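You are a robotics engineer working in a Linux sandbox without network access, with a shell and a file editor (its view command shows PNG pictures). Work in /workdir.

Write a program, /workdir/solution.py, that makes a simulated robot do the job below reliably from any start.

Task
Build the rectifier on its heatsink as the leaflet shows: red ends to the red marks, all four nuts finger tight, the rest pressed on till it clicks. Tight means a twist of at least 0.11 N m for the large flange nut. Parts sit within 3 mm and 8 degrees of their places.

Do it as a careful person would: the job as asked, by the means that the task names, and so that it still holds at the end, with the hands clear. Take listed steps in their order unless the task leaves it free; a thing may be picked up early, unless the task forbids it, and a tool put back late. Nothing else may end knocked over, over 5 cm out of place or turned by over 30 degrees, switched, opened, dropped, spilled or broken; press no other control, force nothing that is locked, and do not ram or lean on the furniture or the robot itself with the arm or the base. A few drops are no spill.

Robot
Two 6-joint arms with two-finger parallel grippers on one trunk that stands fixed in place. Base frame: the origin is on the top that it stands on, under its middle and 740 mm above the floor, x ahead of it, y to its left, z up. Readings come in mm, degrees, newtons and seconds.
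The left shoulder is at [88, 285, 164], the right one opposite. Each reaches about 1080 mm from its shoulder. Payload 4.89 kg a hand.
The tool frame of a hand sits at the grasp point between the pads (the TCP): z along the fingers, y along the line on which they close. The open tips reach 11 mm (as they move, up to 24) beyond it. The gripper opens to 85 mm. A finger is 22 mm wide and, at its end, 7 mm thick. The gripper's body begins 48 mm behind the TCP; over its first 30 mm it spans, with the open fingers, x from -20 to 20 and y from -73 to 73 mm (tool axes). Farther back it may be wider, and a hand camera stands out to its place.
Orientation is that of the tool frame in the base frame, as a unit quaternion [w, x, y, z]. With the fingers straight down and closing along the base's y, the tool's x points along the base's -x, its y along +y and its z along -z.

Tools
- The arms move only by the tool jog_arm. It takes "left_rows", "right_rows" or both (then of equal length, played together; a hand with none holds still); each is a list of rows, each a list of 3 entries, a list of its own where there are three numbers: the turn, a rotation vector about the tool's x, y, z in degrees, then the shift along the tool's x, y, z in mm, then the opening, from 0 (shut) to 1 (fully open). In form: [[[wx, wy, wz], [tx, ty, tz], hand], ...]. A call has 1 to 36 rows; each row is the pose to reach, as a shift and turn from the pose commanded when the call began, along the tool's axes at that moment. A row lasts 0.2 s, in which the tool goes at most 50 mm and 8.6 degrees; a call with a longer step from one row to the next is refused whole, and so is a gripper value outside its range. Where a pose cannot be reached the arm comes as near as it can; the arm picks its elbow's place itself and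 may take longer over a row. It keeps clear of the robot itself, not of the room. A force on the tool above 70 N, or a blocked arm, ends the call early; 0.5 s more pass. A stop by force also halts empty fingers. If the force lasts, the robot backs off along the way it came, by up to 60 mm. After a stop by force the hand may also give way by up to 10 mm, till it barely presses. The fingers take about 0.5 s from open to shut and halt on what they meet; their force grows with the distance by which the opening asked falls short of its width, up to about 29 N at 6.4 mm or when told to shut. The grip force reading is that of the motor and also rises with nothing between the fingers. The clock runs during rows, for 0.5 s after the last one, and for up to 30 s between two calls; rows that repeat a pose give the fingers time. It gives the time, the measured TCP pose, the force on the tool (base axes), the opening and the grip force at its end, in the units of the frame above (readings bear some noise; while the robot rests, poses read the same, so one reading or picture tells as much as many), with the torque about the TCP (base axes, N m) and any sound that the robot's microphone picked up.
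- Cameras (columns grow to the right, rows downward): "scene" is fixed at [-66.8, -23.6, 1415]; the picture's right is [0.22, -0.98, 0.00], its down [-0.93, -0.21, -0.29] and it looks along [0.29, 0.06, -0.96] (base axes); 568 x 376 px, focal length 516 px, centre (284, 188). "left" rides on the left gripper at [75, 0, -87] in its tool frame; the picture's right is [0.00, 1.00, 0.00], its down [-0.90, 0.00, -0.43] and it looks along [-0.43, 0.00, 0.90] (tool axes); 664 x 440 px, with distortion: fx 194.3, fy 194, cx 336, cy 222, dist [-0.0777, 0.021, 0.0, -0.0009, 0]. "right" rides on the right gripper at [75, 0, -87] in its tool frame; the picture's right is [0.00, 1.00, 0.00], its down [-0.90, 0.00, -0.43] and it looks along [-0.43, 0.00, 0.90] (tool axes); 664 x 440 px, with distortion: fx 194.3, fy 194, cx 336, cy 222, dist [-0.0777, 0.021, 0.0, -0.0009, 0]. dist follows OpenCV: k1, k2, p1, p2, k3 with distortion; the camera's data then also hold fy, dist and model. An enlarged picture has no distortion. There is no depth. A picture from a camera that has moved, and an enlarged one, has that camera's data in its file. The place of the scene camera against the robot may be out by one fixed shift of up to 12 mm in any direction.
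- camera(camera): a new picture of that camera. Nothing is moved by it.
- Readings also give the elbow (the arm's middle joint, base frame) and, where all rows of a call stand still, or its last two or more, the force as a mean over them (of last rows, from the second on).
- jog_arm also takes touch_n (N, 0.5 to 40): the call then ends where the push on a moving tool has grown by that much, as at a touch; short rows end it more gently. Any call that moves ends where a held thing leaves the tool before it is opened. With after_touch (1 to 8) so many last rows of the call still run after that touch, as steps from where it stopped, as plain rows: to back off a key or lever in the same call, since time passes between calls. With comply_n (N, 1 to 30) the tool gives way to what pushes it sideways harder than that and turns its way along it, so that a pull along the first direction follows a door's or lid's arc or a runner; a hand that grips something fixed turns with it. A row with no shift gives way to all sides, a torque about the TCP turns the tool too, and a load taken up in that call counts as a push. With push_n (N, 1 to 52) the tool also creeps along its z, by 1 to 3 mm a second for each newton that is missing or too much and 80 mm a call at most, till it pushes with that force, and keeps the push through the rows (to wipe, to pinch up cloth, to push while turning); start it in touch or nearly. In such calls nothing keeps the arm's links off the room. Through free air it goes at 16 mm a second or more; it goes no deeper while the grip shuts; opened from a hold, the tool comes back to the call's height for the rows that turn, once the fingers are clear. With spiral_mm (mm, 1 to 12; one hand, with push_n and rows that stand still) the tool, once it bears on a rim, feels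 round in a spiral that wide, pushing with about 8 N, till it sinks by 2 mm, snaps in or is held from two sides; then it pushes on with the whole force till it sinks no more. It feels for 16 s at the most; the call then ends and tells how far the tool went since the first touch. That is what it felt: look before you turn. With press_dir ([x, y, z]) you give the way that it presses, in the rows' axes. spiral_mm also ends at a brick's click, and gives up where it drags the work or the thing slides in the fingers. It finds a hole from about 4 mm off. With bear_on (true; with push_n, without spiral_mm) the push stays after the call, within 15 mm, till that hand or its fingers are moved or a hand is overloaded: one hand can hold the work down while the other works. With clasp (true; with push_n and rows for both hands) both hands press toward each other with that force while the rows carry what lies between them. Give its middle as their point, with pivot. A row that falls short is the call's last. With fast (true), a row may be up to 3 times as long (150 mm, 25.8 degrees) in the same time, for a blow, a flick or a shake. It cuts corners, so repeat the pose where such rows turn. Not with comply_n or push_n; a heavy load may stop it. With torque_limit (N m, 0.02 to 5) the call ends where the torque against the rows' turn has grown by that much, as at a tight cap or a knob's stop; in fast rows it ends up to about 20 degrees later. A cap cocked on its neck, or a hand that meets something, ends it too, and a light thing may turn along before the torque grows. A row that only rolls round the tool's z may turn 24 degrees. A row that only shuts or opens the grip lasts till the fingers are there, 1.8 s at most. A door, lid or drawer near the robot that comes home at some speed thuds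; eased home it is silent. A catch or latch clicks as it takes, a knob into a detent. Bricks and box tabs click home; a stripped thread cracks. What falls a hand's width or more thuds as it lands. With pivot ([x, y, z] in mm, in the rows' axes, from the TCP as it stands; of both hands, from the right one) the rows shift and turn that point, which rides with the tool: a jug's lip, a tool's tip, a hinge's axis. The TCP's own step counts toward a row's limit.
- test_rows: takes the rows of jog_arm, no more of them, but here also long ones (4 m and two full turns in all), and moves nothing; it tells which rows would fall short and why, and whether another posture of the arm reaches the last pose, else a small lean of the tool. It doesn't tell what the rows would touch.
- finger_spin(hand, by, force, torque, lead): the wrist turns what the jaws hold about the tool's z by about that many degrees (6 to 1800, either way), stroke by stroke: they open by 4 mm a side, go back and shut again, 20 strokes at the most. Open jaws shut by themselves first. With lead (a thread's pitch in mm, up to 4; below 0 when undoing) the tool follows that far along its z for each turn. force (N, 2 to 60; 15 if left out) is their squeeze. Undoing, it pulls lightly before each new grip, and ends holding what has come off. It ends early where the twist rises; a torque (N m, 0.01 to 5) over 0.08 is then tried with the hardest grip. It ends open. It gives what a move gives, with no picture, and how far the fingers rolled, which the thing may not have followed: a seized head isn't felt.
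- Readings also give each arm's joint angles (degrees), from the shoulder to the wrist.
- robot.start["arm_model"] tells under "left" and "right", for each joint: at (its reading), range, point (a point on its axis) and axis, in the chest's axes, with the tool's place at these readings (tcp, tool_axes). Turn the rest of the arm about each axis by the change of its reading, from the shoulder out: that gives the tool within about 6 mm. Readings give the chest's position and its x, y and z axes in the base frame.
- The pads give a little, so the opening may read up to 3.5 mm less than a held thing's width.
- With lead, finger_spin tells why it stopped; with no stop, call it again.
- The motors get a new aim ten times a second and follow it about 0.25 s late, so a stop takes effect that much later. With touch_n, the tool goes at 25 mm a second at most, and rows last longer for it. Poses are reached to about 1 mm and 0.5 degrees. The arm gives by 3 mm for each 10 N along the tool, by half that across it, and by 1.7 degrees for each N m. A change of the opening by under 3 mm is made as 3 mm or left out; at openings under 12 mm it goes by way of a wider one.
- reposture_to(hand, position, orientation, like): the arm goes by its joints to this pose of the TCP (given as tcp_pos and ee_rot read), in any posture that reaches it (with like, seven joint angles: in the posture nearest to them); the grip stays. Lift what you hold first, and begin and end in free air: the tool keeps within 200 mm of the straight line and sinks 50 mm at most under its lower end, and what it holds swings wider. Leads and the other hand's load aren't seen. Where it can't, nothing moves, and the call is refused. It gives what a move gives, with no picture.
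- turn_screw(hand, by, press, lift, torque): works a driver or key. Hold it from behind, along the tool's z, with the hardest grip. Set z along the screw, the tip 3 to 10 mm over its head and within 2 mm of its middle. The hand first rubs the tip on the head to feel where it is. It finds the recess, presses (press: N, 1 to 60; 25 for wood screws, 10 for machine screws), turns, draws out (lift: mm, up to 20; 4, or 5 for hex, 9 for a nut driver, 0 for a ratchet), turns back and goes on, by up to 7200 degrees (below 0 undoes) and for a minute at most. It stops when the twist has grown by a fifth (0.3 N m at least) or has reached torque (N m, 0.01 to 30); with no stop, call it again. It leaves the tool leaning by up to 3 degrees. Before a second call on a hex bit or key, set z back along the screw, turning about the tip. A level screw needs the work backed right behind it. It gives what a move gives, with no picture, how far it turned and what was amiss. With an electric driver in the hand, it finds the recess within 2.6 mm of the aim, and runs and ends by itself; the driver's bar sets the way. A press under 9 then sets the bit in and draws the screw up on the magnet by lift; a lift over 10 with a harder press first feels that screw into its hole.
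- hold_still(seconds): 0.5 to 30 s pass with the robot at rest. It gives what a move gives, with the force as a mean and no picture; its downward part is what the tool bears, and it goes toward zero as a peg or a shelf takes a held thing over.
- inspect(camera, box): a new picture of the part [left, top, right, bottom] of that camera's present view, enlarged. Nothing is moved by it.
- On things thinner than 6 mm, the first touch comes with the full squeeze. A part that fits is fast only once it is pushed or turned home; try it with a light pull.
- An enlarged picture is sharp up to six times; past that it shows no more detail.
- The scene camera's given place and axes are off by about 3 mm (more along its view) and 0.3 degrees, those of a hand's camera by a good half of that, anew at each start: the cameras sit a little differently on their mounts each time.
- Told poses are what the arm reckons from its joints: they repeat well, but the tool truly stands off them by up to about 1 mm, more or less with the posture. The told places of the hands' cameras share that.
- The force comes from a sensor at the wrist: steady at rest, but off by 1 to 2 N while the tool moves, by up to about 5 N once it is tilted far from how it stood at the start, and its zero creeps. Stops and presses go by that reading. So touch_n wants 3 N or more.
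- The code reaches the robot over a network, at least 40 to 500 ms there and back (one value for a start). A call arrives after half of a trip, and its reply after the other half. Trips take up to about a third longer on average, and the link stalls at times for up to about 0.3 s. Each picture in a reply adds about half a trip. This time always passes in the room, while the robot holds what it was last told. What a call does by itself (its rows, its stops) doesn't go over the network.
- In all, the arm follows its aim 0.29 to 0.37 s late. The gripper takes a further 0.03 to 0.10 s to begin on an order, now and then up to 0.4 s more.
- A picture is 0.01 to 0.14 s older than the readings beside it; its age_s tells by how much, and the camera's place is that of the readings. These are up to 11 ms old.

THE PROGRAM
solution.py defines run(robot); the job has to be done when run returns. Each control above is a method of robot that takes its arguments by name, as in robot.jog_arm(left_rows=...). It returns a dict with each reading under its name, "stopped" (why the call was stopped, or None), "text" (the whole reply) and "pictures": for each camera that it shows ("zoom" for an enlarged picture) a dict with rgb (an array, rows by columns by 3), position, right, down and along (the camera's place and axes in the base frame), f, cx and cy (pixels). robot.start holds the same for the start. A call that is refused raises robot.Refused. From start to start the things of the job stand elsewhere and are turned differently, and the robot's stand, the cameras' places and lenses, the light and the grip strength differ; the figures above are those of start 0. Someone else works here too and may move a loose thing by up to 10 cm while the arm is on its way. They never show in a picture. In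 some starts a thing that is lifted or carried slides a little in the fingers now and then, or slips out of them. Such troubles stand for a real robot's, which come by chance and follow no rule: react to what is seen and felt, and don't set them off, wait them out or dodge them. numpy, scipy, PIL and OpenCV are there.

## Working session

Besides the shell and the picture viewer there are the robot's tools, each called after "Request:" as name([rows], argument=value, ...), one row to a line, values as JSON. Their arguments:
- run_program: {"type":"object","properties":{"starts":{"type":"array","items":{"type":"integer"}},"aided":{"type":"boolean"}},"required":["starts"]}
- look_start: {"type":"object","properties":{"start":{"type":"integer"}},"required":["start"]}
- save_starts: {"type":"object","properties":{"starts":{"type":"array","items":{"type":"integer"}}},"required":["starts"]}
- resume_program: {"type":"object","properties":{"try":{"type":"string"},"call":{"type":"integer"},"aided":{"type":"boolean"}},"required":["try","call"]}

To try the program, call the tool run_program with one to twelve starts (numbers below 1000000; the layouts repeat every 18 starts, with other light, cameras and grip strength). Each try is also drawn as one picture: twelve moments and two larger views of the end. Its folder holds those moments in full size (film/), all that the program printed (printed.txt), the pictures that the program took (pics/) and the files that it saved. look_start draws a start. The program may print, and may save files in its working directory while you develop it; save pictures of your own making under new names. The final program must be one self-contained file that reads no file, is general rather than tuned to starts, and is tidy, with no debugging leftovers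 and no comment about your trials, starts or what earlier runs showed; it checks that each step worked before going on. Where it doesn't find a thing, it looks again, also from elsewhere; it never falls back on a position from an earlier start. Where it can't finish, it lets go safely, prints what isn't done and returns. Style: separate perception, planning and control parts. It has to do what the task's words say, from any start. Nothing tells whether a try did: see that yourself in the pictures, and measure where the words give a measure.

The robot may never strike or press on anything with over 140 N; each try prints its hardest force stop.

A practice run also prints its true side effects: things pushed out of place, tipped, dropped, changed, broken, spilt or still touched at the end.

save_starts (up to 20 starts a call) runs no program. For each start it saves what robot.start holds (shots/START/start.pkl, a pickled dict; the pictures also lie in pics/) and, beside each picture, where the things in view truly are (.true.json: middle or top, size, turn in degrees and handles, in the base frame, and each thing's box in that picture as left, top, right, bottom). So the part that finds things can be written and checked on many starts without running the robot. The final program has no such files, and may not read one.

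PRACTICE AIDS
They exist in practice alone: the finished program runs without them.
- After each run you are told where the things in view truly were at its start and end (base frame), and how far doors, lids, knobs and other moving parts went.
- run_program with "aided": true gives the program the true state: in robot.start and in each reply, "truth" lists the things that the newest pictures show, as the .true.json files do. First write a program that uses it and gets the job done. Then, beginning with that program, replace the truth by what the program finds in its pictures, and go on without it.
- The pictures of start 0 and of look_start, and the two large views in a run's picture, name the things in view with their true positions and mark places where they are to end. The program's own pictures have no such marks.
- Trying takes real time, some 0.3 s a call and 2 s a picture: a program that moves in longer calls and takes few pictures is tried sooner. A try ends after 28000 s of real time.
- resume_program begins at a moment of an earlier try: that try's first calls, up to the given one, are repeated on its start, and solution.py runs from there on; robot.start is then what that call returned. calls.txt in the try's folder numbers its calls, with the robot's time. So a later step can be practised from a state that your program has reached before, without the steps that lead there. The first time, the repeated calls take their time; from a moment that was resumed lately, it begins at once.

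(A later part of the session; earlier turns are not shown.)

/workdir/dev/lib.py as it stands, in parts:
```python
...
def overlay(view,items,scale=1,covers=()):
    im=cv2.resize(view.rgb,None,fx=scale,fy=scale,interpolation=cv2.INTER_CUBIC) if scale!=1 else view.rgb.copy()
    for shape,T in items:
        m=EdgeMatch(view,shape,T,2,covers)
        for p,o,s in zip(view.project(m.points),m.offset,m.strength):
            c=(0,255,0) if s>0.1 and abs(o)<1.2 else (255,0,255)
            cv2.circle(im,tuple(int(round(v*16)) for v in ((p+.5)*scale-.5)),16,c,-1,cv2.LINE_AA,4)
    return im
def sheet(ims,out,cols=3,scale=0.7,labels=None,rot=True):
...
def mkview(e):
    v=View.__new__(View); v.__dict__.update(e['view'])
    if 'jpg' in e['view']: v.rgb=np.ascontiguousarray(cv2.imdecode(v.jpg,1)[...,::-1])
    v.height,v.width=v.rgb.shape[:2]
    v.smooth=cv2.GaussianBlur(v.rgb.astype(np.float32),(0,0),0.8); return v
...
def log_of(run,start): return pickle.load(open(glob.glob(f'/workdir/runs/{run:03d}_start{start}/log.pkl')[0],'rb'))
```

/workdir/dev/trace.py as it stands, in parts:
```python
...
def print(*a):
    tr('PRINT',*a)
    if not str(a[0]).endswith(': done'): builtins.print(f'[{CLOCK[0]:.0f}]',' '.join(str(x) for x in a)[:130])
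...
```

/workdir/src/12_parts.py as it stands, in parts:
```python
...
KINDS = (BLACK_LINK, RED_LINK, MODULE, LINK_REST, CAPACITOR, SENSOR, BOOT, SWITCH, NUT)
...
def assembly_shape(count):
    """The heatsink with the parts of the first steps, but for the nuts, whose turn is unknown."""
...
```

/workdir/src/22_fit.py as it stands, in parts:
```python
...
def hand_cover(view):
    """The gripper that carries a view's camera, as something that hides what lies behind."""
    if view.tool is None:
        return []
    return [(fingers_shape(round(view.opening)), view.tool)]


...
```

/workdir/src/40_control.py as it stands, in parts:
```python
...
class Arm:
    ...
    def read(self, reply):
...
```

Request:
run_program(starts=[54,59,63,70,62,66,69,71])

```text
start 54: the program ran to its end; ended at 169 s after 114 calls; force stops 0; side effects: rect diode is still touched; picture: runs/021_start54/film.png
truly, at the start (base frame, mm): red sleeved link middle [389.0, 455.0, 32.0], turned 129.0 degrees; black sleeved link middle [451.0, 250.0, 21.0], turned 94.0 degrees; diode module middle [186.0, 390.0, 18.0], turned -138.0 degrees; large flange nut middle [376.0, -82.0, 6.0], turned 52.0 degrees; large flange nut middle [113.0, 136.0, 6.0], turned 118.0 degrees; diode module middle [154.0, 227.0, 18.0], turned 63.0 degrees; large flange nut middle [409.0, -212.0, 6.0], turned 65.0 degrees; large flange nut middle [422.0, 71.0, 6.0], turned 23.0 degrees; terminal boot middle [243.0, -121.0, 14.0], turned -146.0 degrees; current sensor middle [211.0, -71.0, 9.0], turned 59.0 degrees; thermal switch middle [364.0, -161.0, 10.0], turned 39.0 degrees; snubber capacitor middle [121.0, -246.0, 13.0], turned -53.0 degrees; leaflet middle [623.0, 157.0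, 133.0], turned -91.0 degrees; link rest middle [442.0, 376.0, 7.0], turned -101.0 degrees
truly, at the end (base frame, mm): red sleeved link middle [389.0, 455.0, 32.0], turned 129.0 degrees; black sleeved link middle [451.0, 250.0, 21.0], turned 94.0 degrees; diode module middle [3.0, -128.0, 664.0], turned 165.0 degrees; large flange nut middle [376.0, -82.0, 6.0], turned 52.0 degrees; large flange nut middle [113.0, 136.0, 6.0], turned 118.0 degrees; diode module middle [315.0, 89.0, 64.0], turned -90.0 degrees; large flange nut middle [409.0, -212.0, 6.0], turned 65.0 degrees; large flange nut middle [422.0, 71.0, 6.0], turned 23.0 degrees; terminal boot middle [243.0, -121.0, 14.0], turned -146.0 degrees; current sensor middle [211.0, -71.0, 9.0], turned 59.0 degrees; thermal switch middle [364.0, -161.0, 10.0], turned 39.0 degrees; snubber capacitor middle [121.0, -246.0, 13.0], turned -53.0 degrees
[90] second diode module: the diode module is not seen in the fingers as it should be
[96] second diode module: the spot for the part is not free
[101] second diode module: the spot for the part is not free
[106] second diode module: the spot for the part is not free
[114] second diode module: the spot for the part is not free
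[119] second diode module: the spot for the part is not free
[125] second diode module: the spot for the part is not free
[130] second diode module: the spot for the part is not free
[137] second diode module: the spot for the part is not free
[142] second diode module: the spot for the part is not free
[148] second diode module: the spot for the part is not free
[154] second diode module: the spot for the part is not free
[162] second diode module: the spot for the part is not free
[164] second diode module: there is no spot to put the part down
[164] Giving up (second diode module did not work out). Not done: second diode module, snubber capacitor, thermal switch, red link, blac
[164] While withdrawing: there is no spot to put the part down
[164] While withdrawing: there is no spot to put the part down
[169] While withdrawing: the right arm fell short of its pose

start 59: the program ran to its end; ended at 234 s after 173 calls; force stops 0; side effects: none; picture: runs/021_start59/film.png
truly, at the start (base frame, mm): red sleeved link middle [150.0, 120.0, 21.0], turned -88.0 degrees; black sleeved link middle [439.0, 288.0, 11.0], turned 8.0 degrees; diode module middle [229.0, 417.0, 18.0], turned 25.0 degrees; large flange nut middle [90.0, 68.0, 6.0], turned -120.0 degrees; large flange nut middle [481.0, -37.0, 6.0], turned 81.0 degrees; diode module middle [178.0, 282.0, 18.0], turned 18.0 degrees; large flange nut middle [242.0, -9.0, 6.0], turned -146.0 degrees; large flange nut middle [483.0, 128.0, 6.0], turned -61.0 degrees; terminal boot middle [278.0, -99.0, 14.0], turned 88.0 degrees; current sensor middle [376.0, -51.0, 9.0], turned 31.0 degrees; thermal switch middle [278.0, -262.0, 10.0], turned -71.0 degrees; snubber capacitor middle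 [141.0, -63.0, 13.0], turned 171.0 degrees; leaflet middle [629.0, 125.0, 133.0], turned -90.0 degrees; link rest middle [417.0, 380.0, 7.0], turned -103.0 degrees; finned heatsink middle [315.0, 125.0, 33.0], turned -90.0 degrees
truly, at the end (base frame, mm): red sleeved link middle [150.0, 120.0, 21.0], turned -88.0 degrees; black sleeved link middle [439.0, 288.0, 11.0], turned 8.0 degrees; diode module middle [315.0, 161.0, 64.0], turned -90.0 degrees; large flange nut middle [90.0, 68.0, 6.0], turned -120.0 degrees; large flange nut middle [481.0, -37.0, 6.0], turned 81.0 degrees; diode module middle [315.0, 89.0, 64.0], turned -90.0 degrees; large flange nut middle [242.0, -9.0, 6.0], turned -146.0 degrees; large flange nut middle [483.0, 128.0, 6.0], turned -61.0 degrees; terminal boot middle [278.0, -99.0, 14.0], turned 88.0 degrees; current sensor middle [376.0, -51.0, 9.0], turned 31.0 degrees; thermal switch middle [278.0, -262.0, 10.0], turned -71.0 degrees; snubber capacitor middle [141.0, -63.0, 13.0], turned 171.0 degrees; link rest middle [417.0, 380.0, 7.0], turned -103.0 degrees; finned heatsink middle [315.0, 125.0, 33.0], turned -90.0 degrees; leaflet middle [629.0, 125.0, 133.0], turned -90.0 degrees
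[116] second diode module: the right arm fell short of its pose
, self.crew.spheres(), bench.fixtures(), tumbled)
  File "solution.py", line 2327, in g
    r=f(*a,**k); after(r,*a,**k); return r
  File "solution.py", line 996, in examine
    found = [finder.refine(kind, thing.pose), *finder.parts([kind], tumbled, thing.level)]
             ~~~~~~~~~~~~~^^^^^^^^^^^^^^^^^^
  File "solution.py", line 941, in refine
    return Thing(kind, fit.pose, math.sqrt(max(share, 0) * self.agreement(kind, fit.pose)))
                                                           ~~~~~~~~~~~~~~^^^^^^^^^^^^^^^^
  File "solution.py", line 955, in agreement
    weights, shares = np.array(shares).T
    ^^^^^^^^^^^^^^^
ValueError: not enough values to unpack (expected 2, got 0)

start 63: the program ran to its end; ended at 1091 s after 373 calls; force stops 0; side effects: none; picture: runs/021_start63/film.png
truly, at the start (base frame, mm): red sleeved link middle [240.0, 461.0, 30.0], turned 4.0 degrees; black sleeved link middle [454.0, 605.0, 21.0], turned -175.0 degrees; diode module middle [312.0, 630.0, 18.0], turned 74.0 degrees; large flange nut middle [393.0, 358.0, 6.0], turned -109.0 degrees; large flange nut middle [-13.0, 119.0, 6.0], turned -25.0 degrees; diode module middle [123.0, 535.0, 18.0], turned 90.0 degrees; large flange nut middle [65.0, 217.0, 6.0], turned 7.0 degrees; large flange nut middle [202.0, -65.0, 6.0], turned 23.0 degrees; terminal boot middle [399.0, 280.0, 14.0], turned 64.0 degrees; current sensor middle [98.0, 282.0, 9.0], turned -95.0 degrees; thermal switch middle [183.0, 111.0, 10.0], turned -168.0 degrees; snubber capacitor middle [252.0, 81.0, 13.0], turned 177.0 degrees; finned heatsink middle [265.0, 275.0, 33.0], turned -90.0 degrees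; leaflet middle [576.0, 343.0, 133.0], turned -91.0 degrees
truly, at the end (base frame, mm): red sleeved link middle [245.0, 257.0, 93.0], turned -90.0 degrees; black sleeved link middle [284.0, 292.0, 93.0], turned 90.0 degrees; diode module middle [265.0, 239.0, 64.0], turned -90.0 degrees; large flange nut middle [245.0, 239.0, 81.0], turned -51.0 degrees; large flange nut middle [285.0, 310.0, 81.0], turned -176.0 degrees; diode module middle [265.0, 311.0, 64.0], turned -90.0 degrees; large flange nut middle [245.0, 311.0, 81.0], turned 94.0 degrees; large flange nut middle [285.0, 238.0, 81.0], turned -146.0 degrees; terminal boot middle [245.0, 190.0, 104.0], turned 90.0 degrees; current sensor middle [284.0, 359.0, 99.0], turned -90.0 degrees; thermal switch middle [300.0, 197.0, 56.0], turned 165.0 degrees; snubber capacitor middle [229.0, 353.0, 59.0], turned -90.0 degrees
[281] black link: the left arm fell short of its pose
[672] nut 3: the large flange nut has moved
[674] nut 3: the large flange nut is not where it was seen

start 70: the program ran to its end; ended at 1364 s after 429 calls; force stops 0; side effects: none; picture: runs/021_start70/film.png
truly, at the start (base frame, mm): red sleeved link middle [296.0, 297.0, 41.0], turned -55.0 degrees; black sleeved link middle [510.0, 441.0, 21.0], turned -93.0 degrees; diode module middle [439.0, 156.0, 18.0], turned 10.0 degrees; large flange nut middle [379.0, -193.0, 6.0], turned 44.0 degrees; large flange nut middle [208.0, -186.0, 6.0], turned -105.0 degrees; diode module middle [188.0, 356.0, 18.0], turned 172.0 degrees; large flange nut middle [176.0, -28.0, 6.0], turned 25.0 degrees; large flange nut middle [177.0, -260.0, 6.0], turned -165.0 degrees; terminal boot middle [104.0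, 59.0, 14.0], turned 163.0 degrees; current sensor middle [289.0, -68.0, 9.0], turned -122.0 degrees; thermal switch middle [470.0, -144.0, 10.0], turned -68.0 degrees; snubber capacitor middle [444.0, 60.0, 13.0], turned -134.0 degrees; leaflet middle [620.0, 137.0, 133.0], turned -93.0 degrees; finned heatsink middle [315.0, 125.0, 33.0], turned -90.0 degrees; link rest middle [291.0, 335.0, 7.0], turned -91.0 degrees
truly, at the end (base frame, mm): red sleeved link middle [295.0, 107.0, 93.0], turned -90.0 degrees; black sleeved link middle [335.0, 144.0, 93.0], turned 90.0 degrees; diode module middle [315.0, 161.0, 64.0], turned -90.0 degrees; large flange nut middle [335.0, 161.0, 81.0], turned -129.0 degrees; large flange nut middle [295.0, 89.0, 81.0], turned 35.0 degrees; diode module middle [315.0, 89.0, 64.0], turned -90.0 degrees; large flange nut middle [335.0, 89.0, 81.0], turned -144.0 degrees; large flange nut middle [295.0, 161.0, 81.0], turned 4.0 degrees; terminal boot middle [295.0, 40.0, 104.0], turned -90.0 degrees; current sensor middle [335.0, 210.0, 99.0], turned -90.0 degrees; thermal switch middle [350.0, 47.0, 56.0], turned -41.0 degrees; snubber capacitor middle [279.0, 203.0, 59.0], turned -90.0 degrees
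[80] first diode module: the part has left the fingers
[284] red link: the fingers did not close on the red sleeved link
[294] red link: the red sleeved link is not where it was seen
[327] red link: the fingers did not close on the red sleeved link
[331] red link: no way to take the red sleeved link
[361] red link: the red sleeved link has moved
[365] red link: the red sleeved link is not where it was seen
[404] red link: the fingers met something beside the red sleeved link

start 62: the program ran to its end; ended at 988 s after 360 calls; force stops 0; side effects: none; picture: runs/021_start62/film.png
truly, at the start (base frame, mm): red sleeved link middle [244.0, 656.0, 21.0], turned -38.0 degrees; black sleeved link middle [496.0, 630.0, 21.0], turned 1.0 degrees; diode module middle [446.0, 298.0, 18.0], turned 78.0 degrees; large flange nut middle [269.0, 517.0, 6.0], turned -16.0 degrees; diode module middle [442.0, 432.0, 18.0], turned -167.0 degrees; large flange nut middle [275.0, 11.0, 6.0], turned 25.0 degrees; large flange nut middle [300.0, 114.0, 6.0], turned -128.0 degrees; terminal boot middle [411.0, 182.0, 14.0], turned -178.0 degrees; current sensor middle [126.0, 303.0, 9.0], turned -126.0 degrees; thermal switch middle [324.0, -32.0, 10.0], turned 83.0 degrees; snubber capacitor middle [438.0, 118.0, 13.0], turned -165.0 degrees; leaflet middle [617.0, 304.0, 133.0], turned -89.0 degrees; link rest middle [410.0, 560.0, 7.0], turned -90.0 degrees; finned heatsink middle [315.0, 325.0, 33.0], turned -90.0 degrees
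truly, at the end (base frame, mm): red sleeved link middle [295.0, 306.0, 93.0], turned -90.0 degrees; black sleeved link middle [335.0, 343.0, 93.0], turned 90.0 degrees; diode module middle [315.0, 361.0, 64.0], turned -90.0 degrees; large flange nut middle [335.0, 289.0, 81.0], turned 126.0 degrees; large flange nut middle [295.0, 361.0, 81.0], turned -56.0 degrees; diode module middle [315.0, 289.0, 64.0], turned -89.0 degrees; large flange nut middle [335.0, 361.0, 81.0], turned -145.0 degrees; large flange nut middle [295.0, 288.0, 81.0], turned -24.0 degrees; terminal boot middle [295.0, 239.0, 104.0], turned 90.0 degrees; current sensor middle [335.0, 409.0, 99.0], turned -90.0 degrees; thermal switch middle [350.0, 247.0, 56.0], turned 117.0 degrees; snubber capacitor middle [279.0, 403.0, 59.0], turned -90.0 degrees

start 66: the program ran to its end; ended at 1038 s after 346 calls; force stops 0; side effects: none; picture: runs/021_start66/film.png
truly, at the start (base frame, mm): red sleeved link middle [470.0, 91.0, 28.0], turned 107.0 degrees; black sleeved link middle [232.0, 358.0, 29.0], turned -2.0 degrees; diode module middle [415.0, 492.0, 18.0], turned 11.0 degrees; large flange nut middle [333.0, -51.0, 6.0], turned 174.0 degrees; diode module middle [126.0, 122.0, 18.0], turned 29.0 degrees; large flange nut middle [373.0, -113.0, 6.0], turned 55.0 degrees; large flange nut middle [196.0, 125.0, 6.0], turned -87.0 degrees; terminal boot middle [237.0, -133.0, 14.0], turned -156.0 degrees; current sensor middle [162.0, -78.0, 9.0], turned -72.0 degrees; thermal switch middle [382.0, -16.0, 10.0], turned 38.0 degrees; snubber capacitor middle [180.0, 36.0, 13.0], turned 51.0 degrees; leaflet middle [622.0, 106.0, 133.0], turned -90.0 degrees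; finned heatsink middle [315.0, 125.0, 33.0], turned -90.0 degrees; link rest middle [333.0, 316.0, 7.0], turned -87.0 degrees; amp meter middle [330.0, -450.0, 12.0], turned -96.0 degrees; vent grille middle [415.0, -500.0, 8.0], turned -87.0 degrees
truly, at the end (base frame, mm): red sleeved link middle [296.0, 106.0, 93.0], turned -90.0 degrees; black sleeved link middle [335.0, 142.0, 93.0], turned 90.0 degrees; diode module middle [315.0, 89.0, 64.0], turned -90.0 degrees; large flange nut middle [295.0, 89.0, 81.0], turned -88.0 degrees; large flange nut middle [335.0, 89.0, 81.0], turned 31.0 degrees; diode module middle [315.0, 161.0, 64.0], turned -90.0 degrees; large flange nut middle [295.0, 161.0, 81.0], turned -118.0 degrees; large flange nut middle [335.0, 161.0, 81.0], turned 61.0 degrees; terminal boot middle [296.0, 39.0, 104.0], turned -90.0 degrees; current sensor middle [335.0, 209.0, 99.0], turned -90.0 degrees; thermal switch middle [350.0, 47.0, 56.0], turned 97.0 degrees; snubber capacitor middle [279.0, 203.0, 59.0], turned 90.0 degrees

start 69: the program ran to its end; ended at 1285 s after 475 calls; force stops 0; side effects: none; picture: runs/021_start69/film.png
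truly, at the start (base frame, mm): red sleeved link middle [408.0, 175.0, 21.0], turned -131.0 degrees; black sleeved link middle [429.0, 412.0, 21.0], turned -97.0 degrees; diode module middle [127.0, 274.0, 18.0], turned 128.0 degrees; large flange nut middle [349.0, -179.0, 6.0], turned 116.0 degrees; large flange nut middle [238.0, 20.0, 6.0], turned 53.0 degrees; diode module middle [206.0, 375.0, 18.0], turned 110.0 degrees; terminal boot middle [341.0, -45.0, 14.0], turned -26.0 degrees; current sensor middle [93.0, -86.0, 9.0], turned 180.0 degrees; thermal switch middle [393.0, -41.0, 10.0], turned 120.0 degrees; snubber capacitor middle [117.0, 147.0, 13.0], turned -72.0 degrees; leaflet middle [579.0, 175.0, 133.0], turned -90.0 degrees; link rest middle [359.0, 360.0, 7.0], turned -85.0 degrees
truly, at the end (base frame, mm): red sleeved link middle [245.0, 156.0, 93.0], turned -90.0 degrees; black sleeved link middle [285.0, 193.0, 93.0], turned 90.0 degrees; diode module middle [265.0, 211.0, 64.0], turned -90.0 degrees; large flange nut middle [245.0, 139.0, 81.0], turned -55.0 degrees; large flange nut middle [285.0, 211.0, 81.0], turned -176.0 degrees; diode module middle [265.0, 139.0, 64.0], turned -90.0 degrees; large flange nut middle [245.0, 211.0, 81.0], turned -176.0 degrees; large flange nut middle [285.0, 138.0, 81.0], turned 63.0 degrees; terminal boot middle [246.0, 89.0, 104.0], turned -90.0 degrees; current sensor middle [285.0, 260.0, 99.0], turned 89.0 degrees; thermal switch middle [300.0, 97.0, 56.0], turned -176.0 degrees; snubber capacitor middle [229.0, 253.0, 59.0], turned 90.0 degrees
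[55] first diode module: the part has left the fingers
[74] first diode module: the part has left the fingers
[134] second diode module: the snubber capacitor is not where it was seen
[134] second diode module: no way to take the diode module
[280] second diode module: the diode module has moved
[287] second diode module: the diode module has moved
[321] second diode module: the left arm fell short of its pose
[464] red link: the part has left the fingers

start 71: the program ran to its end; ended at 984 s after 313 calls; force stops 0; side effects: none; picture: runs/021_start71/film.png
truly, at the start (base frame, mm): red sleeved link middle [332.0, 278.0, 35.0], turned -94.0 degrees; black sleeved link middle [366.0, 433.0, 21.0], turned -17.0 degrees; diode module middle [233.0, 247.0, 18.0], turned -75.0 degrees; large flange nut middle [124.0, 126.0, 6.0], turned 3.0 degrees; large flange nut middle [249.0, -98.0, 6.0], turned 159.0 degrees; diode module middle [223.0, 409.0, 18.0], turned -28.0 degrees; large flange nut middle [324.0, -303.0, 6.0], turned -82.0 degrees; large flange nut middle [315.0, -106.0, 6.0], turned 176.0 degrees; terminal boot middle [158.0, -232.0, 14.0], turned 130.0 degrees; current sensor middle [357.0, -163.0, 9.0], turned 37.0 degrees; thermal switch middle [412.0, 111.0, 10.0], turned -106.0 degrees; snubber capacitor middle [156.0, -148.0, 13.0], turned -27.0 degrees; leaflet middle [560.0, 133.0, 133.0], turned -85.0 degrees; link rest middle [359.0, 274.0, 7.0], turned -94.0 degrees
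truly, at the end (base frame, mm): red sleeved link middle [245.0, 58.0, 93.0], turned -90.0 degrees; black sleeved link middle [284.0, 94.0, 93.0], turned 90.0 degrees; diode module middle [265.0, 39.0, 64.0], turned -90.0 degrees; large flange nut middle [285.0, 39.0, 81.0], turned -177.0 degrees; large flange nut middle [245.0, 111.0, 81.0], turned -58.0 degrees; diode module middle [265.0, 111.0, 64.0], turned -90.0 degrees; large flange nut middle [245.0, 39.0, 81.0], turned 35.0 degrees; large flange nut middle [285.0, 111.0, 81.0], turned -27.0 degrees; terminal boot middle [245.0, -9.0, 104.0], turned 90.0 degrees; current sensor middle [284.0, 160.0, 99.0], turned 89.0 degrees; thermal switch middle [300.0, -3.0, 56.0], turned -104.0 degrees; snubber capacitor middle [229.0, 153.0, 59.0], turned 90.0 degrees
[388] nut 2: the large flange nut has moved
[390] nut 2: the large flange nut is not where it was seen
```

```bash
cd /workdir && cat > dev/tv.py <<'EOF'
"""compact trace view: run start [t0 t1]"""
import sys,re
run,start=int(sys.argv[1]),sys.argv[2]; t0,t1=(float(sys.argv[3]),float(sys.argv[4])) if len(sys.argv)>3 else (0,1e9)
skip=sys.argv[5] if len(sys.argv)>5 else 'mount|hold_still'
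for l in open(f'/workdir/runs/{run:03d}_start{start}/trace.txt'):
    m=re.match(r'\[ *([\d.]+)\]',l)
    if m and not t0<=float(m.group(1))<=t1 or re.search(skip,l): continue
    l=re.sub(r'stopped in row (\d+) \((left|right) hand\): the force on the tool changed.*',r'TOUCH r\1',l)
    l=re.sub(r'stopped in row \d+ \((left|right) hand\): it sank and bears again.*?first touch:','SANK',l)
    l=re.sub(r"\{'by'.*?\}",'',l); l=re.sub(r'(-?\d+\.\d)\d',r'\1',l) if not re.search('known|examine|held|work|lying|placed',l) else re.sub(r'(?<=[\[ ])(-?\d+\.\d)\d(?=[,\]])(?!, \(\[)',r'\1',l)
    l=l.replace(', ',' ').replace('jog_arm ','').replace("'",'').replace('diode module','mod').replace('large flange ','').replace(' sleeved','')
    print(re.sub(r' +',' ',l.rstrip())[:300])
EOF
cat > dev/sv.py <<'EOF'
"""show logged views with overlays: run start n1 n2 ..."""
exec(open('/workdir/dev/lib.py').read())
L=log_of(int(sys.argv[1]),int(sys.argv[2])); ims=[]; N=[int(a) for a in sys.argv[3:]]; K={k.name:k for k in KINDS}
for n in N:
    e=L[n]; v=mkview(e); items=[]
    for name,d in e['calls']:
        if name in('examine','lying','held','placed'): items.append((K[d['kind']].shape,d['pose'] if d['pose'] is not None else d['start']))
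        if name=='work': items.append((assembly_shape(d['done']),d['pose']))
    ims.append(overlay(v,items,covers=hand_cover(v)))
sheet(ims,'a.png',cols=min(3,len(N)) if len(N)!=4 else 2,scale=0.7 if len(N)>2 else 1,labels=[f"{n} {L[n]['tag']}" for n in N])
EOF
python3 dev/tv.py 21 54 60 102; python3 dev/tv.py 21 59 85 240
```

```text
[ 61.8] held 28 0.77 ([-0.0 -0.0 -0.0] [-0.0 -0.0 -0.0])
[ 61.8] work 28 0.91 579 ([0.0 0.0 0.1] [-0.0 0.0 0.0]) [314.6 124.7 45.7]
[ 72.0] #54 r 3 {push_n: 28.0 spiral_mm: 3} [313.8 88.2 75.8] F [0.6 -0.4 0.9] w 33.9 SANK [0.0 -0.9 -1.2] heard: snap
[ 74.8] PRINT first mod: done
[ 74.8] == attempt second mod after call 56
[ 74.8] move second mod mod [185.8 388.9 18.1] right park 0 grip 1 open 50 cost 12.0 lean 15 [314.5 304.6 -0.9]
[ 81.1] examine 29 mod [185.8 388.9 18.1] (0.78 ([1.3 0.5 -0.2] [-0.0 0.0 0.1]) up [-0.0 0.0 1.0])
[ 81.1] move second mod mod [187.1 389.5 17.9] right park 0 grip 1 open 50 cost 10.7 lean 15 [314.5 304.6 -0.9]
[ 83.5] lying 30 0.77 ([-0.2 0.3 -0.1] [-0.0 0.0 -0.0])
[ 87.0] #62 r 6 {touch_n: 7.0} [200.0 374.7 27.7] F [0.0 -0.1 0.4] w 50.6
[ 90.3] held 31 0.24 ([-3.1 0.1 4.3] [0.3 14.9 -0.1])
[ 90.3] PRINT second mod: the mod is not seen in the fingers as it should be
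[ 95.8] #68 r 8 {touch_n: 4.0} [328.9 290.4 60.0] F [0.3 -0.6 -1.2] w 33.9 TOUCH r3
[ 95.8] PRINT second mod: the spot for the part is not free
[ 100.9] #72 r 9 {touch_n: 4.0} [309.3 389.8 59.6] F [0.2 -0.4 -1.1] w 33.9 TOUCH r3
[ 100.9] PRINT second mod: the spot for the part is not free
[ 87.3] held 31 0.81 ([0.0 0.0 -0.2] [-0.1 0.3 -0.0])
[ 92.4] work 32 0.8 1439 ([-0.7 0.1 0.0] [-0.0 0.0 0.0]) [314.5 125.1 48.2]
[ 92.4] held 33 0.78 ([0.0 -0.0 -0.0] [-0.0 0.0 -0.0])
[ 94.8] held 34 0.8 ([0.0 -0.0 -0.2] [-0.0 -0.0 -0.0])
[ 94.8] work 34 0.81 1064 ([-0.1 0.0 -0.2] [-0.0 0.0 -0.0]) [314.4 125.2 48.0]
[ 105.4] #72 r 3 {push_n: 28.0 spiral_mm: 3} [298.2 160.4 79.1] F [0.7 -0.5 1.6] w 34.0 SANK [-0.8 -0.9 -0.1]
[ 108.3] work 35 0.73 1329 ([0.3 -0.6 0.0] [-0.0 0.0 -0.0]) [314.7 124.5 48.1]
[ 108.3] placed 35 0.85 ([-0.0 -0.0 0.7] [0.0 0.2 0.3])
[ 115.0] #78 r 10 {push_n: 40.0} [315.2 160.9 95.3] F [-5.9 -7.5 38.7] w 0.0 heard: snap
[ 116.5] PRINT second mod: the right arm fell short of its pose
[ 116.5] == attempt second mod after call 79
[ 119.8] plan view 36 right [274.0 244.2 390.5] 0 [ -44. -294.] [737. 767.] 12
[ 119.8] known boot0.94@280,-100 swit0.71@279,-263 blac0.89@440,288t90 capa0.89@140,-63 nut0.91@482,-37 nut0.90@91,69 red0.89@150,120 rest0.92@421,381 sens0.86@377,-52 nut0.91@485,127 nut0.84@243,-9 swit0.63@280,-277 leaflet [531.5 125.1] unseen 0.09
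[ 151.1] plan view 52 left [384.3 484.7 389.5] -90 [-82. 45.] [759. 767.] 12
[ 151.1] known boot0.94@280,-100 swit0.71@279,-263 blac0.89@440,288t90 capa0.89@140,-63 nut0.91@482,-37 nut0.90@91,69 red0.89@150,120 sens0.86@377,-52 nut0.84@243,-9 swit0.63@280,-277 rest0.94@418,382 nut0.89@483,130 boot0.60@157,65 leaflet [531.5 125.1] unseen 0.07
[ 169.9] plan view 65 left [274.8 -115.0 390.0] 90 [ -85. -435.] [756. 346.] 12
[ 169.9] known swit0.71@279,-263 capa0.89@140,-63 nut0.91@482,-37 swit0.63@280,-277 rest0.94@418,382 nut0.89@483,130 boot0.60@157,65 blac0.89@441,287t90 red0.89@152,119 sens0.85@378,-51 boot0.96@280,-99 nut0.91@92,68 nut0.89@244,-9 leaflet [531.5 125.1] unseen 0.05
[ 191.0] plan view 78 right [275.4 245.1 389.4] -180 [ -84. -295.] [579. 766.] 12
[ 191.0] known swit0.71@279,-263 capa0.89@140,-63 swit0.63@280,-277 boot0.60@157,65 blac0.89@441,287t90 red0.89@152,119 boot0.96@280,-99 nut0.89@244,-9 rest0.94@420,382 sens0.85@376,-51 nut0.90@91,69 nut0.90@482,-37 nut0.91@485,128 leaflet [534.5 125.0] unseen 0.05
[ 207.7] plan view 91 right [164.8 -114.7 389.9] 0 [ -85. -413.] [636. 407.] 9
[ 207.7] known capa0.89@140,-63 swit0.63@280,-277 boot0.60@157,65 boot0.96@280,-99 nut0.89@244,-9 rest0.94@420,382 nut0.91@485,128 blac0.92@442,289t90 red0.87@151,121 sens0.88@378,-51 nut0.91@484,-37 nut0.90@91,69 swit0.72@280,-263 leaflet [534.5 125.0] unseen 0.05
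[ 224.1] plan view 101 left [163.9 604.5 389.9] 0 [-82. 325.] [638. 767.] 6
[ 224.1] known capa0.89@140,-63 swit0.63@280,-277 boot0.60@157,65 boot0.96@280,-99 nut0.89@244,-9 rest0.94@420,382 nut0.91@485,128 blac0.92@442,289t90 red0.87@151,121 sens0.88@378,-51 nut0.91@484,-37 nut0.90@91,69 swit0.72@280,-263 modu0.55@407,421t180 leaflet [534.5 125.0] unseen 0.05
[ 224.1] move second mod mod [407.4 421.2 18.2] left park 0 grip 0 open 50 cost 4.4 lean 0 [355.5 -154.2 36.9]
[ 233.3] Traceback (most recent call last):
 File "solution.py" line 2368 in run
 else: job.run()
 ~~~~~~~^^
 File "solution.py" line 1948 in run
 self.persist(step.name functools.partial(self.attempt step))
 ~~~~~~~~~~~~^^^^^^^^^^^^^^^^^^^^^^^^^^^^^^^^^^^^^^^^^^^^^^^^^^
 File "solution.py" line 1961 in persist
 if action():
 ~~~~~~^^
 File "solution.py" line 2339 in g
 r=f(self,*a,**k)
 File "solution.py" line 2067 in attempt
 self.look_closely(thing)
 ~~~~~~~~~~~~~~~~~^^^^^^^
 File "solution.py" line 2114 in look_closely
 seen = examine(self.arm.look_at(thing.hull 25) thing self.crew.spheres() bench.fixtures() tumbled)
 File "solution.py" line 2327 in g
 r=f(*a,**k); after(r,*a,**k); return r
 File "solution.py" line 996 in examine
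 found = [finder.refine(kind thing.pose) *finder.parts([kind] tumbled thing.level)]
 ~~~~~~~~~~~~~^^^^^^^^^^^^^^^^^^
 File "solution.py" line 941 in refine
 return Thing(kind fit.pose math.sqrt(max(share 0) * self.agreement(kind fit.pose)))
 ~~~~~~~~~~~~~~^^^^^^^^^^^^^^^^
 File "solution.py" line 955 in agreement
 weights shares = np.array(shares).T
 ^^^^^^^^^^^^^^^
ValueError: not enough values to unpack (expected 2 got 0)
```

```bash
cd /workdir && python3 dev/sv.py 21 54 30 31; python3 dev/tv.py 21 59 0 88 | cut -c1-260; tail -5 runs/021_start59/calls.txt; grep -n "#7[89]" runs/021_start59/trace.txt | cut -c1-500
```

```text
[ 20.2] plan view 3 right [275.0 -40.0 390.3] 0 [ 60. -420.] [540. 420.] 6
[ 20.2] known red0.88@151,121 blac0.91@441,289t90 modu0.85@179,284 capa0.83@141,-63 sens0.86@377,-51 boot0.94@280,-100 nut0.92@486,129 nut0.89@483,-36 nut0.91@91,69 nut0.77@243,-9 rest0.75@419,382 swit0.71@279,-263 leaflet False unseen 0.36
[ 29.5] plan view 10 right [276.3 125.9 389.7] 0 [ -5. -335.] [578. 607.] 12
[ 29.5] known boot0.94@280,-100 nut0.92@486,129 swit0.71@279,-263 red0.87@150,121 blac0.89@440,288t90 modu0.87@231,419 modu0.88@178,284 rest0.92@421,383 capa0.89@140,-63 sens0.83@377,-51 nut0.91@482,-37 nut0.86@243,-8 nut0.90@91,69 leaflet [534.5 125.0] unseen
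[ 29.5] == attempt first mod after call 35
[ 29.5] move first mod mod [178.2 283.7 18.2] right park 0 grip 0 open 50 cost 0.9 lean 0 final
[ 42.8] examine 23 mod [178.2 283.7 18.2] (0.89 ([-0.5 -0.8 0.4] [0.2 0.0 0.1]) up [0.0 0.0 1.0])
[ 42.8] move first mod mod [177.6 282.8 18.7] right park 0 grip 0 open 50 cost 0.3 lean 0 final
[ 46.1] lying 24 0.76 ([0.1 -0.3 0.5] [-0.2 -0.0 -0.0])
[ 49.9] #42 r 6 {touch_n: 7.0} [177.7 282.3 31.7] F [0.0 -0.1 0.6] w 50.5
[ 52.8] held 25 0.78 ([0.4 0.0 -0.4] [-0.1 0.7 0.1])
[ 57.2] work 26 0.94 839 ([-1.3 -0.5 1.2] [0.0 -0.0 0.1]) [315.1 125.2 47.9]
[ 57.2] held 27 0.77 ([0.0 0.0 -0.1] [-0.0 0.1 -0.0])
[ 59.4] held 28 0.82 ([-0.0 0.0 -0.2] [-0.0 -0.1 -0.0])
[ 59.4] work 28 0.96 552 ([0.1 -0.2 0.2] [-0.0 -0.0 0.0]) [315.3 125.0 48.1]
[ 70.3] #53 r 3 {push_n: 28.0 spiral_mm: 3} [314.6 89.3 77.8] F [0.4 0.3 1.3] w 34.0 SANK [-1.1 0.3 -1.2] heard: snap
[ 73.2] PRINT first mod: done
[ 73.2] == attempt second mod after call 55
[ 73.2] move second mod mod [230.6 418.6 18.2] right park 0 grip 2 open 50 cost 4.9 lean 0 final
[ 78.0] examine 29 mod [230.6 418.6 18.2] (0.85 ([-1.0 -1.5 0.5] [-0.2 0.0 0.1]) up [0.0 -0.0 1.0])
[ 78.0] move second mod mod [229.5 417.1 18.8] right park 0 grip 2 open 50 cost 4.4 lean 0 final
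[ 80.0] lying 30 0.83 ([0.0 -0.0 0.6] [-0.1 -0.1 0.0])
[ 83.8] #61 r 6 {touch_n: 7.0} [236.4 402.7 31.9] F [-0.1 -0.6 0.7] w 50.5
[ 87.3] held 31 0.81 ([0.0 0.0 -0.2] [-0.1 0.3 -0.0])
 File "solution.py" line 2368 in run
 else: job.run()
 ~~~~~~~^^
 File "solution.py" line 1948 in run
 self.persist(step.name functools.partial(self.attempt step))
 ~~~~~~~~~~~~^^^^^^^^^^^^^^^^^^^^^^^^^^^^^^^^^^^^^^^^^^^^^^^^^^
 File "solution.py" line 1961 in persist
 if action():
 ~~~~~~^^
 File "solution.py" line 2339 in g
 r=f(self,*a,**k)
 File "solution.py" line 2067 in attempt
 self.look_closely(thing)
 ~~~~~~~~~~~~~~~~~^^^^^^^
 File "solution.py" line 2114 in look_closely
 seen = examine(self.arm.look_at(thing.hull 25) thing self.crew.spheres() bench.fixtures() tumbled)
 File "solution.py" line 2327 in g
 r=f(*a,**k); after(r,*a,**k); return r
 File "solution.py" line 996 in examine
 found = [finder.refine(kind thing.pose) *finder.parts([kind] tumbled thing.level)]
 ~~~~~~~~~~~~~^^^^^^^^^^^^^^^^^^
 File "solution.py" line 941 in refine
 return Thing(kind fit.pose math.sqrt(max(share 0) * self.agreement(kind fit.pose)))
 ~~~~~~~~~~~~~~^^^^^^^^^^^^^^^^
 File "solution.py" line 955 in agreement
 weights shares = np.array(shares).T
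 ^^^^^^^^^^^^^^^
ValueError: not enough values to unpack (expected 2 got 0)

169 226.2 s inspect
170 226.6 s inspect
171 227.1 s inspect
172 233.3 s jog_arm
173 233.6 s inspect
38:[ 115.0]   #78 jog_arm r 10 {'push_n': 40.0} [315.2, 160.9, 95.3] F [-5.9, -7.5, 38.7] w 0.0  heard: snap
```

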